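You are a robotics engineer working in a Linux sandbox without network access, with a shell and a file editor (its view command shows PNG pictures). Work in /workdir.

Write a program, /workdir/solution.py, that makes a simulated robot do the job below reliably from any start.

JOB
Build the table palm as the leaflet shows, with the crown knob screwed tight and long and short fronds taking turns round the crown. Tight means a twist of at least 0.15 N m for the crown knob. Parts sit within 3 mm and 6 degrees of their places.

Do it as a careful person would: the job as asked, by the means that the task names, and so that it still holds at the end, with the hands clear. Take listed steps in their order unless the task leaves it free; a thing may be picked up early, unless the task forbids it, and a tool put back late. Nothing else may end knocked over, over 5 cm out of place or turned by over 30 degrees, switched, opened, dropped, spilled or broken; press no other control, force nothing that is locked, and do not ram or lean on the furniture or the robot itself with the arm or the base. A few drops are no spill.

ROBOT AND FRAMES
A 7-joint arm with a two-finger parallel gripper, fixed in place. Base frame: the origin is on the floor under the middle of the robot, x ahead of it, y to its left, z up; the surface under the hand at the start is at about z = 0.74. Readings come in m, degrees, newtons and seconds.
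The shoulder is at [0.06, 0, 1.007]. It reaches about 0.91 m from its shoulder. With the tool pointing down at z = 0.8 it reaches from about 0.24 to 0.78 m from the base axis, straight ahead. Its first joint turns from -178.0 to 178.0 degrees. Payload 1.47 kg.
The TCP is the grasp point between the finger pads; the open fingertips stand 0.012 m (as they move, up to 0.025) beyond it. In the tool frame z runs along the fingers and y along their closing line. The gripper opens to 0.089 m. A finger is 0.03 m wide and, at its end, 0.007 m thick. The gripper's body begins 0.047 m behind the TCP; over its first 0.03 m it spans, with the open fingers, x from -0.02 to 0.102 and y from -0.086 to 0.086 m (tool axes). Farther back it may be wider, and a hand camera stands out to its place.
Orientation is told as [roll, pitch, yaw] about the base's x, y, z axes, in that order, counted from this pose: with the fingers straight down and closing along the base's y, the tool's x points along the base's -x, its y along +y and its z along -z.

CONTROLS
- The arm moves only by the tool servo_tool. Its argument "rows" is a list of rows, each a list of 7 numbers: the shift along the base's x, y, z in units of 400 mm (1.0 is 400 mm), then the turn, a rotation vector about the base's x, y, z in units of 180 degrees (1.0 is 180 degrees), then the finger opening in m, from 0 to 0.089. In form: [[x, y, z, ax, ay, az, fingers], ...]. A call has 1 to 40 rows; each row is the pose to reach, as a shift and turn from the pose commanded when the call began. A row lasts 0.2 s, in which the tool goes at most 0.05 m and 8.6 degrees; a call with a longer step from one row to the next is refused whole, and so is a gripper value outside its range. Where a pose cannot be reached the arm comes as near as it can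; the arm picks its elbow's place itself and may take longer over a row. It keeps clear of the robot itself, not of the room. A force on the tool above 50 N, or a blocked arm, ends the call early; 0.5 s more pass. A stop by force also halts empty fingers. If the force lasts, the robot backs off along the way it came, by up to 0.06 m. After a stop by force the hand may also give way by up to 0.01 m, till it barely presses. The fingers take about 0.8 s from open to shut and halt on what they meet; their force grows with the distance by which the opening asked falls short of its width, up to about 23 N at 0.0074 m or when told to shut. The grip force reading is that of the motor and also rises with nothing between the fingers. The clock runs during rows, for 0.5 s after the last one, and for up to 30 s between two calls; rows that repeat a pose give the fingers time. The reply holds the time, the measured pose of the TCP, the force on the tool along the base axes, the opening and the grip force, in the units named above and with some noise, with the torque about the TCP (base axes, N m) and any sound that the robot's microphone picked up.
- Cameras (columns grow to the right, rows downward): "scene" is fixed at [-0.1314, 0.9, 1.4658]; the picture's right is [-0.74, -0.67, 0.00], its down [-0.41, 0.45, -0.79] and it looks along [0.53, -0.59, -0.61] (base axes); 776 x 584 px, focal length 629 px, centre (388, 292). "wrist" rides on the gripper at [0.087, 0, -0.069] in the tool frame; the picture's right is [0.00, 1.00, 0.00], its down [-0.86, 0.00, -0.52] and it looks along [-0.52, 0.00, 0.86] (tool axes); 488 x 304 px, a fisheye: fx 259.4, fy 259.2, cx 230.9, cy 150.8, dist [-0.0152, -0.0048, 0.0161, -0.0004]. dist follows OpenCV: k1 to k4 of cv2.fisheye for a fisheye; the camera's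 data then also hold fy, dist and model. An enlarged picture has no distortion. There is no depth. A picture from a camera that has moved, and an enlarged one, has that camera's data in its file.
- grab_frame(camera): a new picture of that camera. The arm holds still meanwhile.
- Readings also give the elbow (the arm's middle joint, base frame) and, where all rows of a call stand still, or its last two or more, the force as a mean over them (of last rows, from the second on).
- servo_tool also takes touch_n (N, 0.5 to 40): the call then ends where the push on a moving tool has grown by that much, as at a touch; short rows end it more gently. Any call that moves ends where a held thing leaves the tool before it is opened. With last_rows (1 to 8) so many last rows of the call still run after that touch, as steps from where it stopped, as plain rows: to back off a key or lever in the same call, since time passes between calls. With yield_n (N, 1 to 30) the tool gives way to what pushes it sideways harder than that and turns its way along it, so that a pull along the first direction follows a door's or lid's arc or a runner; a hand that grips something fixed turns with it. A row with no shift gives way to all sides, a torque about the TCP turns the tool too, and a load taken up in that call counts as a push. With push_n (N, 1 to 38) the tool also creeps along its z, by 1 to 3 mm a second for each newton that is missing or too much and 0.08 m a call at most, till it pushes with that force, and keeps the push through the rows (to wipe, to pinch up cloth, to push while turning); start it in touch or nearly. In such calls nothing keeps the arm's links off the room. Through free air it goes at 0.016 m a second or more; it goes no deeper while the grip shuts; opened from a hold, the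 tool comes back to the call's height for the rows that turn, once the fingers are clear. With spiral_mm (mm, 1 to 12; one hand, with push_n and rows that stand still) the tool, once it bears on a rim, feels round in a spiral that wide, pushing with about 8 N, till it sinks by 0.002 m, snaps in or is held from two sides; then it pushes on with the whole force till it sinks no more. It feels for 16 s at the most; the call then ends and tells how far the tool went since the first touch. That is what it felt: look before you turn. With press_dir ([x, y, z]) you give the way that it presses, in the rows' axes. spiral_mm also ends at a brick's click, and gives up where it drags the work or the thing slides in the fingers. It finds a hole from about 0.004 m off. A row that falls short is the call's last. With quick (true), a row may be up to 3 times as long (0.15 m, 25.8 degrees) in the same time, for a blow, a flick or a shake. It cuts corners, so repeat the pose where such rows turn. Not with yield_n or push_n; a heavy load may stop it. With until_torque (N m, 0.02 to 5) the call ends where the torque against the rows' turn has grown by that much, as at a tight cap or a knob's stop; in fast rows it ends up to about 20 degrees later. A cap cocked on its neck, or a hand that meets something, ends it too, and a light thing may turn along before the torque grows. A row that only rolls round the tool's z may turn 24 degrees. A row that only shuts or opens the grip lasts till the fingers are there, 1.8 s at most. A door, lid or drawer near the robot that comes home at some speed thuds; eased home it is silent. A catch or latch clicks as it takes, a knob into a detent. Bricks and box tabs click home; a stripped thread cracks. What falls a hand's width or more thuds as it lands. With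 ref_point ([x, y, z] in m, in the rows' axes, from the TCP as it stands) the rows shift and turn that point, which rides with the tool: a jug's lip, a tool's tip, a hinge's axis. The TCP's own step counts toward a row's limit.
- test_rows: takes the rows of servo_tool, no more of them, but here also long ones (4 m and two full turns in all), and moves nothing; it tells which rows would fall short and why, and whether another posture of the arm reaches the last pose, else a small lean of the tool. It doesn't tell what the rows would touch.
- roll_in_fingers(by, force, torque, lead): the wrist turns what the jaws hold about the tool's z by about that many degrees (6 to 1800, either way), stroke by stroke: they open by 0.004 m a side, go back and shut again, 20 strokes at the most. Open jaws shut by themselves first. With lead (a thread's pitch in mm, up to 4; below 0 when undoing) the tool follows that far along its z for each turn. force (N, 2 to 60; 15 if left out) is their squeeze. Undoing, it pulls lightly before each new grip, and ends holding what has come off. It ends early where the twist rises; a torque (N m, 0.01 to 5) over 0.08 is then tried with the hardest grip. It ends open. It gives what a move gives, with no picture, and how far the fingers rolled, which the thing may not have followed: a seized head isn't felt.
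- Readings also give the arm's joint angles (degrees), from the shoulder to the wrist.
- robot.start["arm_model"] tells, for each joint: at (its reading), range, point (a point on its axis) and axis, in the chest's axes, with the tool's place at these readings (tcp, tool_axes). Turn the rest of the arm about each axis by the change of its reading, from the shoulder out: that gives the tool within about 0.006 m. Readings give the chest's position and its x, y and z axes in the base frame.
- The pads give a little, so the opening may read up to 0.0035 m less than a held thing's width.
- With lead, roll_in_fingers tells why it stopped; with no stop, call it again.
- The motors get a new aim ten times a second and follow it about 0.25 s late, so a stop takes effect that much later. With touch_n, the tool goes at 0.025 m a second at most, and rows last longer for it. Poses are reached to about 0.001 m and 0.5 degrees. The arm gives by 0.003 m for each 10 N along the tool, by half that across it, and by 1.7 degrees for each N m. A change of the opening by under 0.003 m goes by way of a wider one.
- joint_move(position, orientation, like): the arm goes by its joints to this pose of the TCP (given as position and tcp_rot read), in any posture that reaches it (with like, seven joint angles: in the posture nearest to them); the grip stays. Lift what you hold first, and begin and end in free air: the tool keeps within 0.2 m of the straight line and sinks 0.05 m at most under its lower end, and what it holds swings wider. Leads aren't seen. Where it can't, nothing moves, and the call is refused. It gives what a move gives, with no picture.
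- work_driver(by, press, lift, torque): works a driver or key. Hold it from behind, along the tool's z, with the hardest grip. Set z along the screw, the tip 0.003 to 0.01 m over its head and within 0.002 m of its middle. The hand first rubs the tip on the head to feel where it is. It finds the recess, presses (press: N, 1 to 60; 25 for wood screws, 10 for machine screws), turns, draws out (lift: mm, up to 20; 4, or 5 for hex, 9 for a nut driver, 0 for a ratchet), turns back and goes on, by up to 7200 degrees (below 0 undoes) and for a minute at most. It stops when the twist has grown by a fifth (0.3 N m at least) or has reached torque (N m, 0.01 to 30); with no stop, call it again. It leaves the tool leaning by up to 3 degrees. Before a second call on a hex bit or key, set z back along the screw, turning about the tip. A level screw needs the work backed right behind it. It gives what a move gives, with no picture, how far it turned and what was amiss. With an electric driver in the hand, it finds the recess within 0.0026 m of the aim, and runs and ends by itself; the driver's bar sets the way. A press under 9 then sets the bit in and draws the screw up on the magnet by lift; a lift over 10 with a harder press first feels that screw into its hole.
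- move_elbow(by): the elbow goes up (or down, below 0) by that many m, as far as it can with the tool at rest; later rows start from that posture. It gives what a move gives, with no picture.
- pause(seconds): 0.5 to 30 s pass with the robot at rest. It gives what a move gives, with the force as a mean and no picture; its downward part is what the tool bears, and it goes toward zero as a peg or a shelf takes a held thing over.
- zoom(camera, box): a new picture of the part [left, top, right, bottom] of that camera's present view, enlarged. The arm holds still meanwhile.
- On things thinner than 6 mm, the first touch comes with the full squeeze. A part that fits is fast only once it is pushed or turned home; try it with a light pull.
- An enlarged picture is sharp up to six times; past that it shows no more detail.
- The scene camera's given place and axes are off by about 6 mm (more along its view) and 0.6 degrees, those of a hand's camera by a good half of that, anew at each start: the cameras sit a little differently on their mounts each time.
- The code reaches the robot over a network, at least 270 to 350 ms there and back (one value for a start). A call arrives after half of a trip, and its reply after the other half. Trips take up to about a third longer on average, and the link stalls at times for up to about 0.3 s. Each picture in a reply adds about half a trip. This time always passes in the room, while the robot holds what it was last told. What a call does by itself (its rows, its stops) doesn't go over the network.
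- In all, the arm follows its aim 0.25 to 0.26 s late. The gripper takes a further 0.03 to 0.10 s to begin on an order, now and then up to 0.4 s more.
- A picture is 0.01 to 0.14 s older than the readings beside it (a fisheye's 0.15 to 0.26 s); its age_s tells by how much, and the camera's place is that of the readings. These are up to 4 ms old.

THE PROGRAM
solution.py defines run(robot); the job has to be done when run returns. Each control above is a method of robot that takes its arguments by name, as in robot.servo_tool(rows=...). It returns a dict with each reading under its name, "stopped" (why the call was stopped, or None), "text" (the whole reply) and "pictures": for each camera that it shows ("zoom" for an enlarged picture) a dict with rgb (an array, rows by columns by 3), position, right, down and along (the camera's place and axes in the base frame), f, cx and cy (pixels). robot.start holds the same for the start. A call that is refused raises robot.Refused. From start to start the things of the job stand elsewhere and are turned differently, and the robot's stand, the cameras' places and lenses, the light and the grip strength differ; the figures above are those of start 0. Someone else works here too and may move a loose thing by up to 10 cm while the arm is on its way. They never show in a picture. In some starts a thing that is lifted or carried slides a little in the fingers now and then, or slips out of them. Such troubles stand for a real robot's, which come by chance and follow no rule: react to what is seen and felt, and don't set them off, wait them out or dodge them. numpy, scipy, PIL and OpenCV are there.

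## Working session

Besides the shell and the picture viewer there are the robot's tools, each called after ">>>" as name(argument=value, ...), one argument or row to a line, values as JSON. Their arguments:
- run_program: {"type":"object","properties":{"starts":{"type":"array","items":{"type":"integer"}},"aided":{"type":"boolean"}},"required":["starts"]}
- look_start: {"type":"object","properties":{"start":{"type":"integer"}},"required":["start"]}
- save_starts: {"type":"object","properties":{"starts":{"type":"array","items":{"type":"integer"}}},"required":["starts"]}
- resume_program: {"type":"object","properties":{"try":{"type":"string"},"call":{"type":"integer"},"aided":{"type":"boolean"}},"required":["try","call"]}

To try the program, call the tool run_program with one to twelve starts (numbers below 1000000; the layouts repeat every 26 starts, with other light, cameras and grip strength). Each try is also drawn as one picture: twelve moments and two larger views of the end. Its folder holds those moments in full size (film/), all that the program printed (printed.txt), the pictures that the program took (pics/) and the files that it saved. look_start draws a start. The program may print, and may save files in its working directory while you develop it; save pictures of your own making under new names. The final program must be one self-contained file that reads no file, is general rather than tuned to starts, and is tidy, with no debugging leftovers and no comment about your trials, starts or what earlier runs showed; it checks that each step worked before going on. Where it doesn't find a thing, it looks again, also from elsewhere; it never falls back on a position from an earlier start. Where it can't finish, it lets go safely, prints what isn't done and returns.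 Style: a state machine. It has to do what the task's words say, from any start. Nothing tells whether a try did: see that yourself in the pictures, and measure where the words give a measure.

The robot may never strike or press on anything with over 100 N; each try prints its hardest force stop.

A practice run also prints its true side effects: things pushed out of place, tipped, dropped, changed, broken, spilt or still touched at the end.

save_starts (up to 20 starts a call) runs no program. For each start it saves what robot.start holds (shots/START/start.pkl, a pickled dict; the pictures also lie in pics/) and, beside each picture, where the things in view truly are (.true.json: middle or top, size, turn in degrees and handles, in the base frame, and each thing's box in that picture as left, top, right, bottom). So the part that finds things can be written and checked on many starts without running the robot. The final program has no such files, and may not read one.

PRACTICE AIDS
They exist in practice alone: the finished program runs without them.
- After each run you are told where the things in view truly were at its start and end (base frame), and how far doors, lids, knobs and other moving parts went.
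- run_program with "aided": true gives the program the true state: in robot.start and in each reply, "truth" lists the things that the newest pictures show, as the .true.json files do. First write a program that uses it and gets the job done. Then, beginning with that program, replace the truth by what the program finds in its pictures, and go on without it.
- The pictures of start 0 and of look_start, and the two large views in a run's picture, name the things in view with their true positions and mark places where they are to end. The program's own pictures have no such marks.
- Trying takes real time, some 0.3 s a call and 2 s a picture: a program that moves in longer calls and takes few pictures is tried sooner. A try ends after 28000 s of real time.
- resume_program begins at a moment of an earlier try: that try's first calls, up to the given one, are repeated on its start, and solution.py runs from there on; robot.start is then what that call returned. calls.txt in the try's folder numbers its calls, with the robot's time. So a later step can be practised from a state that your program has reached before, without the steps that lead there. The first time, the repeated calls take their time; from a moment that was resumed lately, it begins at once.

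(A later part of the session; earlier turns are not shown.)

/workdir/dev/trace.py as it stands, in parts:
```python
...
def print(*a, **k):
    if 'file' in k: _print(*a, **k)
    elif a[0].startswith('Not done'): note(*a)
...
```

View /workdir/runs/033_start172/film.png

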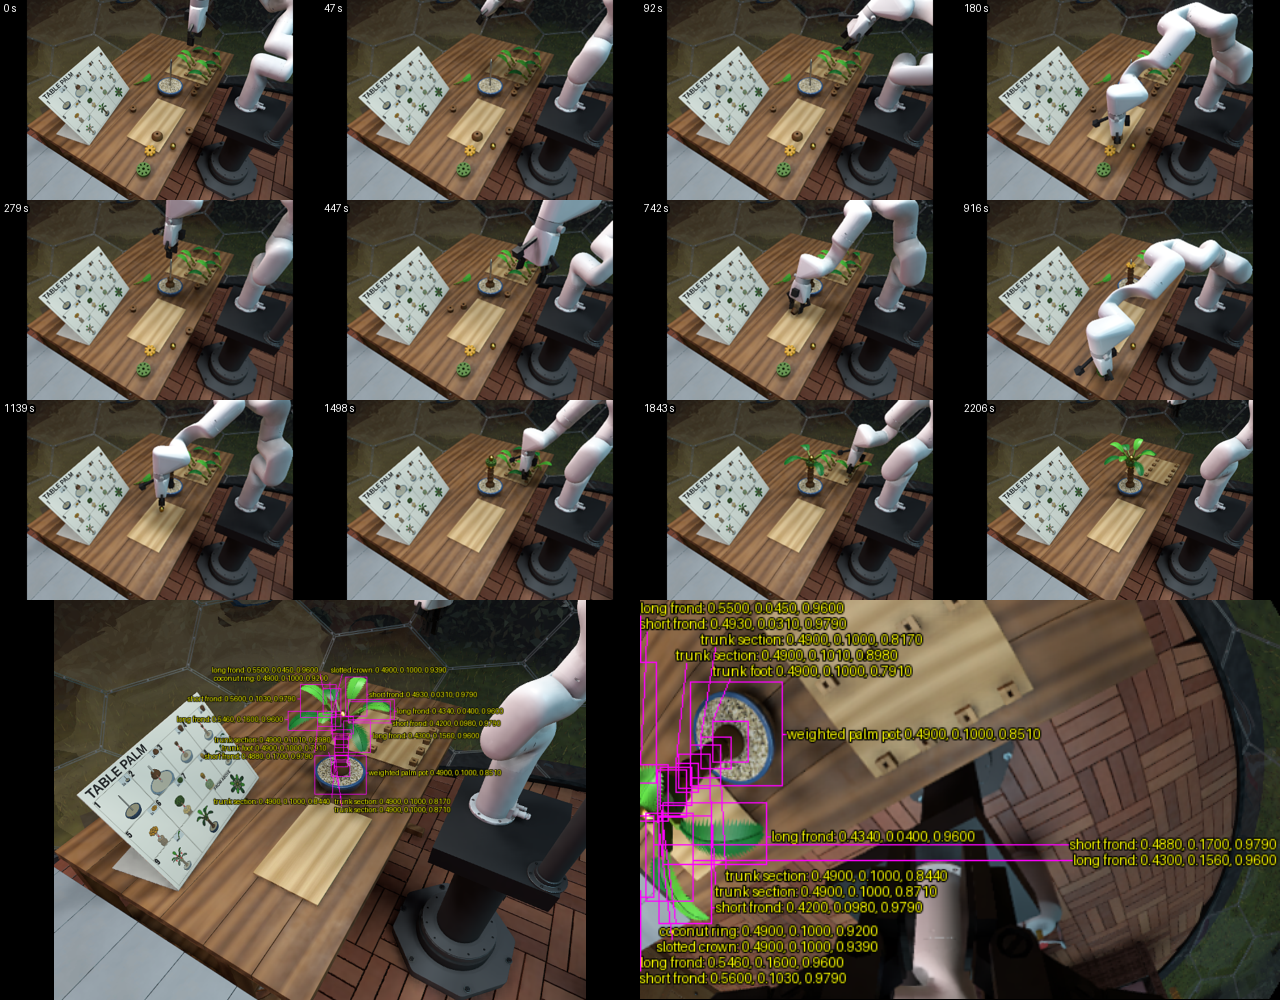

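>>> run_program(
  starts=[173,179,180,170],
)

```text
start 173: the program ran to its end; ended at 1834 s after 1058 calls; force stops 0; side effects: none; picture: runs/034_start173/film.png
truly, at the start (base frame, m): weighted palm pot middle [0.391, 0.411, 0.851], turned -48.0 degrees; trunk foot middle [0.009, 0.726, 0.753], turned -113.0 degrees; trunk section middle [0.14, 0.774, 0.753], turned -78.0 degrees; trunk section middle [0.068, 0.641, 0.761], turned -56.0 degrees; trunk section middle [0.404, 0.583, 0.753], turned 89.0 degrees; trunk section middle [0.199, 0.356, 0.753], turned 6.0 degrees; coconut ring middle [0.151, 0.527, 0.756], turned 61.0 degrees; slotted crown middle [-0.096, 0.644, 0.751], turned -10.0 degrees; long frond middle [0.392, 0.219, 0.775], turned 45.0 degrees; short frond middle [0.528, 0.263, 0.794], turned 45.0 degrees; long frond middle [0.446, 0.113, 0.761], turned 56.0 degrees; short frond middle [0.737, 0.207, 0.749], turned 76.0 degrees; long frond middle [0.709, 0.117, 0.768], turned 71.0 degrees; short frond middle [0.222, 0.237, 0.74], turned 22.0 degrees; long frond middle [0.598, -0.031, 0.757], turned -5.0 degrees; short frond middle [0.574, 0.217, 0.794], turned 45.0 degrees
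truly, at the end (base frame, m): weighted palm pot middle [0.391, 0.41, 0.851], turned -49.0 degrees; trunk foot middle [0.391, 0.41, 0.791], turned -61.0 degrees; trunk section middle [0.391, 0.41, 0.898], turned -19.0 degrees; trunk section middle [0.391, 0.41, 0.871], turned -82.0 degrees; trunk section middle [0.391, 0.409, 0.844], turned 84.0 degrees; trunk section middle [0.391, 0.409, 0.817], turned -60.0 degrees; coconut ring middle [0.391, 0.409, 0.92], turned 44.0 degrees; slotted crown middle [0.391, 0.41, 0.939], turned -12.0 degrees; long frond middle [0.46, 0.455, 0.96], turned 33.0 degrees; short frond middle [0.323, 0.425, 0.979], turned 168.0 degrees; long frond middle [0.436, 0.341, 0.96], turned -57.0 degrees; short frond middle [0.377, 0.342, 0.979], turned -102.0 degrees; long frond middle [0.322, 0.365, 0.96], turned -147.0 degrees; short frond middle [0.459, 0.395, 0.979], turned -12.0 degrees; long frond middle [0.346, 0.479, 0.96], turned 123.0 degrees; short frond middle [0.406, 0.478, 0.979], turned 78.0 degrees
plant: the frond sits so in the fingers that they have no room

start 179: the program ran to its end; ended at 1493 s after 772 calls; force stops 0; side effects: none; picture: runs/034_start179/film.png
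truly, at the start (base frame, m): weighted palm pot middle [0.388, 0.429, 0.851], turned -36.0 degrees; trunk foot middle [0.119, 0.431, 0.753], turned -27.0 degrees; trunk section middle [0.275, 0.704, 0.753], turned 98.0 degrees; trunk section middle [0.447, 0.609, 0.753], turned 102.0 degrees; trunk section middle [0.236, 0.388, 0.753], turned -105.0 degrees; trunk section middle [0.242, 0.486, 0.761], turned 120.0 degrees; coconut ring middle [0.081, 0.685, 0.756], turned -68.0 degrees; slotted crown middle [-0.012, 0.602, 0.756], turned -162.0 degrees; long frond middle [0.416, 0.263, 0.775], turned 45.0 degrees; short frond middle [0.627, 0.081, 0.768], turned 152.0 degrees; long frond middle [0.508, 0.172, 0.775], turned 45.0 degrees; short frond middle [0.453, 0.209, 0.794], turned 45.0 degrees; long frond middle [0.653, 0.226, 0.775], turned 45.0 degrees; short frond middle [0.255, 0.295, 0.75], turned 33.0 degrees; long frond middle [0.79, 0.173, 0.757], turned -4.0 degrees; short frond middle [0.598, 0.263, 0.794], turned 45.0 degrees
truly, at the end (base frame, m): weighted palm pot middle [0.387, 0.429, 0.851], turned -36.0 degrees; trunk foot middle [0.387, 0.429, 0.791], turned -48.0 degrees; trunk section middle [0.388, 0.429, 0.898], turned 174.0 degrees; trunk section middle [0.388, 0.429, 0.871], turned 162.0 degrees; trunk section middle [0.387, 0.429, 0.817], turned -156.0 degrees; trunk section middle [0.388, 0.429, 0.844], turned 126.0 degrees; coconut ring middle [0.388, 0.429, 0.92], turned -23.0 degrees; slotted crown middle [0.388, 0.429, 0.939], turned 167.0 degrees; long frond middle [0.468, 0.411, 0.96], turned -13.0 degrees; short frond middle [0.329, 0.392, 0.979], turned -148.0 degrees; long frond middle [0.37, 0.349, 0.96], turned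 -103.0 degrees; short frond middle [0.425, 0.37, 0.979], turned -58.0 degrees; long frond middle [0.406, 0.509, 0.96], turned 77.0 degrees; short frond middle [0.447, 0.466, 0.979], turned 32.0 degrees; long frond middle [0.308, 0.447, 0.96], turned 167.0 degrees; short frond middle [0.35, 0.488, 0.979], turned 122.0 degrees

start 180: the program ran to its end; ended at 1698 s after 907 calls; force stops 0; side effects: none; picture: runs/034_start180/film.png
truly, at the start (base frame, m): weighted palm pot middle [0.587, -0.399, 0.851], turned 40.0 degrees; trunk foot middle [0.694, -0.046, 0.761], turned -106.0 degrees; trunk section middle [0.807, 0.108, 0.753], turned 37.0 degrees; trunk section middle [0.744, -0.199, 0.753], turned 104.0 degrees; trunk section middle [0.645, 0.014, 0.761], turned 121.0 degrees; trunk section middle [0.53, -0.248, 0.753], turned -117.0 degrees; coconut ring middle [0.892, 0.035, 0.748], turned -100.0 degrees; slotted crown middle [0.46, -0.164, 0.751], turned 117.0 degrees; long frond middle [0.352, -0.213, 0.757], turned -145.0 degrees; short frond middle [0.369, -0.493, 0.794], turned -45.0 degrees; long frond middle [0.233, -0.448, 0.775], turned -45.0 degrees; short frond middle [0.27, -0.394, 0.794], turned -45.0 degrees; long frond middle [0.141, -0.582, 0.757], turned -32.0 degrees; short frond middle [0.406, -0.302, 0.75], turned 53.0 degrees; long frond middle [0.187, -0.494, 0.775], turned -45.0 degrees; short frond middle [0.323, -0.539, 0.794], turned -45.0 degrees
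truly, at the end (base frame, m): weighted palm pot middle [0.555, -0.376, 0.851], turned 41.0 degrees; trunk foot middle [0.555, -0.376, 0.791], turned -117.0 degrees; trunk section middle [0.555, -0.376, 0.898], turned 37.0 degrees; trunk section middle [0.556, -0.376, 0.844], turned 117.0 degrees; trunk section middle [0.555, -0.376, 0.871], turned 100.0 degrees; trunk section middle [0.555, -0.376, 0.817], turned -107.0 degrees; coconut ring middle [0.555, -0.376, 0.92], turned -100.0 degrees; slotted crown middle [0.555, -0.376, 0.939], turned 103.0 degrees; long frond middle [0.475, -0.395, 0.96], turned -167.0 degrees; short frond middle [0.518, -0.436, 0.979], turned -122.0 degrees; long frond middle [0.635, -0.358, 0.96], turned 13.0 degrees; short frond middle [0.591, -0.317, 0.979], turned 58.0 degrees; long frond middle [0.536, -0.296, 0.96], turned 103.0 degrees; short frond middle [0.614, -0.413, 0.979], turned -32.0 degrees; long frond middle [0.574, -0.456, 0.96], turned -77.0 degrees; short frond middle [0.495, -0.339, 0.979], turned 148.0 degrees
pick: the fingers have no proper hold of the crown knob

start 170: the program ran to its end; ended at 1636 s after 919 calls; force stops 0; side effects: none; picture: runs/034_start170/film.png
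truly, at the start (base frame, m): weighted palm pot middle [0.417, 0.346, 0.851], turned -45.0 degrees; trunk foot middle [0.299, 0.597, 0.753], turned -28.0 degrees; trunk section middle [-0.001, 0.533, 0.756], turned -146.0 degrees; trunk section middle [0.127, 0.732, 0.753], turned 158.0 degrees; trunk section middle [0.27, 0.528, 0.761], turned 50.0 degrees; trunk section middle [0.584, 0.42, 0.753], turned -135.0 degrees; coconut ring middle [0.213, 0.302, 0.748], turned -107.0 degrees; slotted crown middle [0.183, 0.538, 0.759], turned 51.0 degrees; long frond middle [0.497, 0.134, 0.775], turned 44.0 degrees; short frond middle [0.634, 0.176, 0.794], turned 44.0 degrees; long frond middle [0.588, 0.04, 0.775], turned 44.0 degrees; short frond middle [0.534, 0.078, 0.794], turned 44.0 degrees; long frond middle [0.778, 0.042, 0.761], turned 166.0 degrees; short frond middle [0.4, 0.199, 0.75], turned -128.0 degrees; long frond middle [0.671, -0.054, 0.761], turned 103.0 degrees; short frond middle [0.68, 0.129, 0.794], turned 44.0 degrees
truly, at the end (base frame, m): weighted palm pot middle [0.417, 0.347, 0.851], turned -45.0 degrees; trunk foot middle [0.417, 0.346, 0.791], turned -81.0 degrees; trunk section middle [0.418, 0.347, 0.898], turned 55.0 degrees; trunk section middle [0.417, 0.347, 0.871], turned -14.0 degrees; trunk section middle [0.417, 0.347, 0.817], turned -18.0 degrees; trunk section middle [0.417, 0.346, 0.844], turned -148.0 degrees; coconut ring middle [0.417, 0.347, 0.92], turned -136.0 degrees; slotted crown middle [0.417, 0.346, 0.939], turned 7.0 degrees; long frond middle [0.468, 0.41, 0.96], turned 51.0 degrees; short frond middle [0.348, 0.339, 0.979], turned -173.0 degrees; long frond middle [0.481, 0.295, 0.96], turned -39.0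 degrees; short frond middle [0.425, 0.277, 0.979], turned -83.0 degrees; long frond middle [0.366, 0.282, 0.96], turned -128.0 degrees; short frond middle [0.409, 0.416, 0.979], turned 97.0 degrees; long frond middle [0.352, 0.397, 0.96], turned 142.0 degrees; short frond middle [0.486, 0.354, 0.979], turned 6.0 degrees
```

```bash
cd /workdir; md5sum solution.py runs/03[34]_start*/solution.py | awk '{print $1}' | uniq -c; for d in runs/034_start*; do echo "== $d"; cat $d/printed.txt; grep "roll_in_fingers" $d/calls.txt; done; ls runs/034_start180/pics | head -6; ls runs/034_start180/pics | wc -l; ls runs/034_start180/film; grep -A12 "roll_in_fingers" runs/034_start180/calls.txt | tail -14
```

```text
     11 73801173aa0cb0e51ad35764347f5415
== runs/034_start170
414 753.5 s roll_in_fingers
415 814.3 s roll_in_fingers
416 852.1 s roll_in_fingers
== runs/034_start173
plant: the frond sits so in the fingers that they have no room
380 670.9 s roll_in_fingers
381 731.3 s roll_in_fingers
382 767.7 s roll_in_fingers
== runs/034_start179
334 644.1 s roll_in_fingers
335 703.9 s roll_in_fingers
336 741.7 s roll_in_fingers
== runs/034_start180
pick: the fingers have no proper hold of the crown knob
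440 843.8 s roll_in_fingers
441 903.0 s roll_in_fingers
442 946.2 s roll_in_fingers
000_scene.json
000_scene.png
000_wrist.json
000_wrist.png
006_zoom.json
006_zoom.png
320
00_0s.png
01_38s.png
02_84s.png
03_164s.png
04_271s.png
05_386s.png
06_598s.png
07_844s.png
08_1055s.png
09_1237s.png
10_1521s.png
11_1698s.png
441 903.0 s roll_in_fingers
442 946.2 s roll_in_fingers
443 947.6 s servo_tool
444 948.6 s servo_tool
445 951.4 s servo_tool
446 952.5 s servo_tool
447 952.8 s zoom
448 955.0 s servo_tool
449 956.3 s joint_move
450 957.3 s servo_tool
451 957.6 s zoom
452 959.8 s servo_tool
453 961.3 s joint_move
454 962.3 s servo_tool
```

```bash
cd /workdir && ls runs/034_start180/pics | grep png | sed -n 60,90p | tr '\n' ' '; python - <<'EOF'
import glob, os, re, cv2, numpy as np
tiles=[]
for d in sorted(glob.glob('runs/03[34]_start*')):
    calls=[l.split() for l in open(d+'/calls.txt') if l[0].isdigit()]
    last=max(i for i,c in enumerate(calls) if c[3]=='roll_in_fingers')
    zooms=[i for i,c in enumerate(calls) if c[3]=='zoom']
    k=next(n for n,i in enumerate(zooms) if i>last)
    pics=sorted(glob.glob(d+'/pics/*_zoom.png'), key=lambda p:int(os.path.basename(p).split('_')[0]))
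    print(d,len(zooms),len(pics),calls[zooms[k]][0],os.path.basename(pics[k]) if k<len(pics) else None)
    col=[]
    for p in (pics[min(k,len(pics)-1)],pics[-1]):
        im=cv2.imread(p); h,w=im.shape[:2]; s=min(h,w)
        im=cv2.resize(im[(h-s)//2:(h+s)//2,(w-s)//2:(w+s)//2],(280,280))
        cv2.putText(im,d.split('start')[1],(5,22),0,0.7,(0,255,255),2); col.append(im)
    tiles.append(np.vstack(col))
cv2.imwrite('/tmp/knobs.png',np.vstack([np.hstack(tiles[:5]),np.hstack(tiles[5:])]))
EOF
```

```text
319_zoom.png 323_zoom.png 327_zoom.png 331_zoom.png 334_zoom.png 338_zoom.png 351_zoom.png 353_zoom.png 361_zoom.png 364_zoom.png 369_zoom.png 372_zoom.png 384_zoom.png 386_zoom.png 397_zoom.png 400_zoom.png 403_zoom.png 407_zoom.png 418_zoom.png 422_zoom.png 428_zoom.png 432_zoom.png 435_zoom.png 438_zoom.png 443_zoom.png 446_zoom.png 450_zoom.png 454_zoom.png 458_zoom.png 462_zoom.png 466_zoom.png runs/033_start169 166 166 410 460_zoom.png
runs/033_start171 148 148 370 417_zoom.png
runs/033_start172 185 185 710 769_zoom.png
runs/033_start177 145 145 382 432_zoom.png
runs/033_start178 151 151 373 422_zoom.png
runs/033_start187 127 127 374 424_zoom.png
runs/034_start170 137 137 422 473_zoom.png
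runs/034_start173 156 156 390 437_zoom.png
runs/034_start179 137 137 342 389_zoom.png
runs/034_start180 158 158 447 497_zoom.png
```

View /tmp/knobs.png

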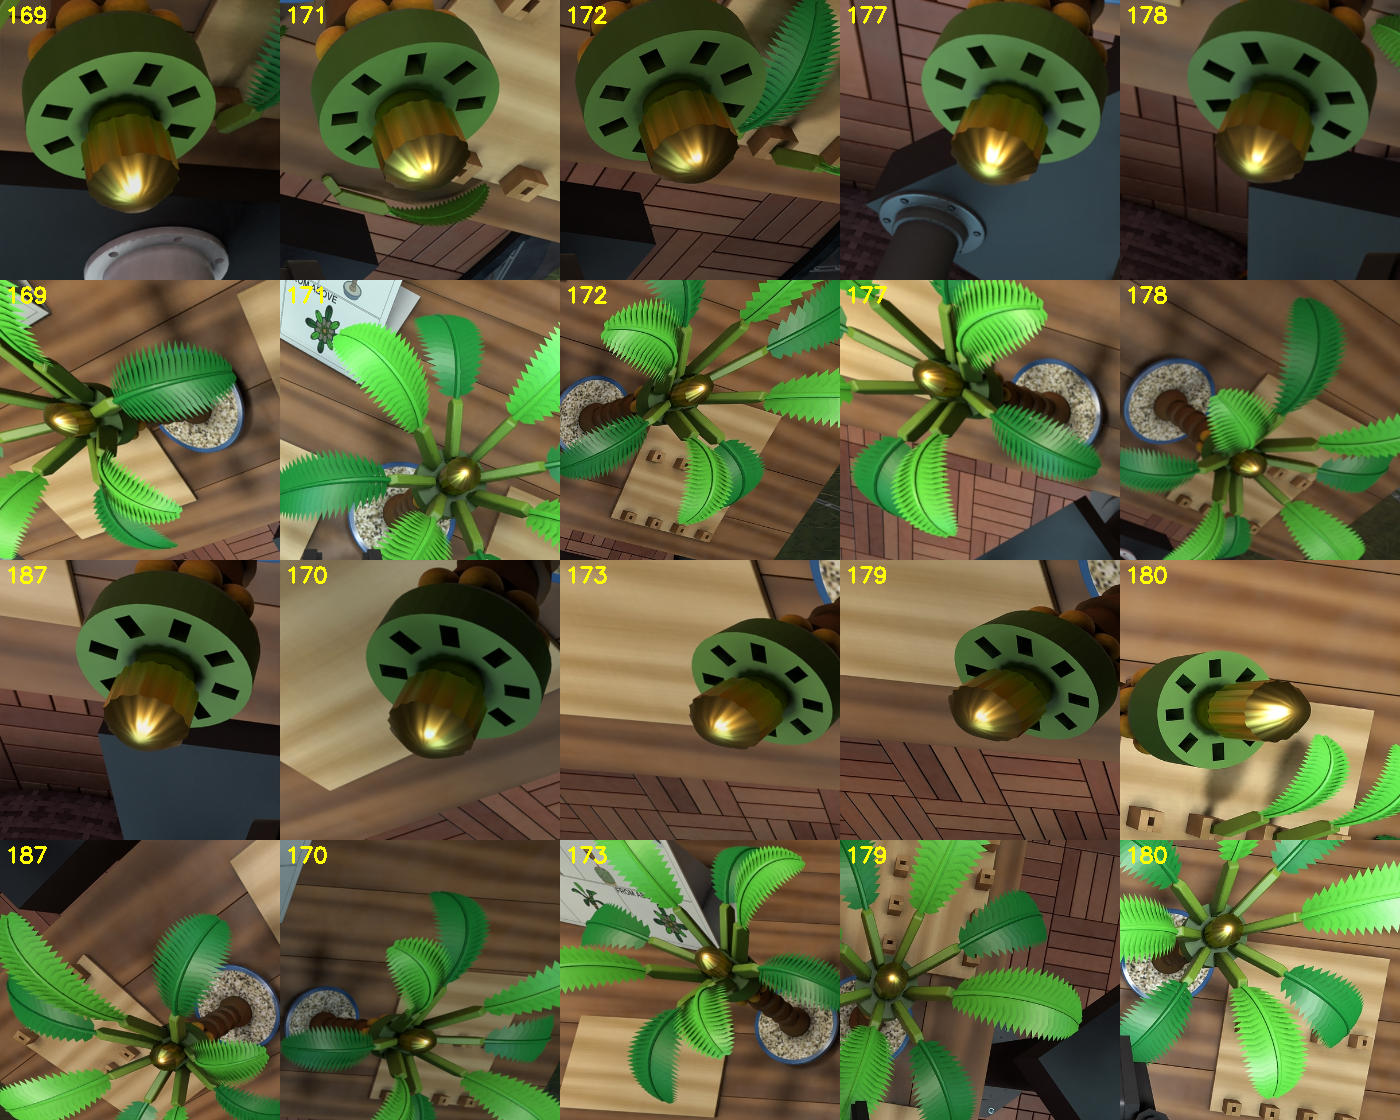

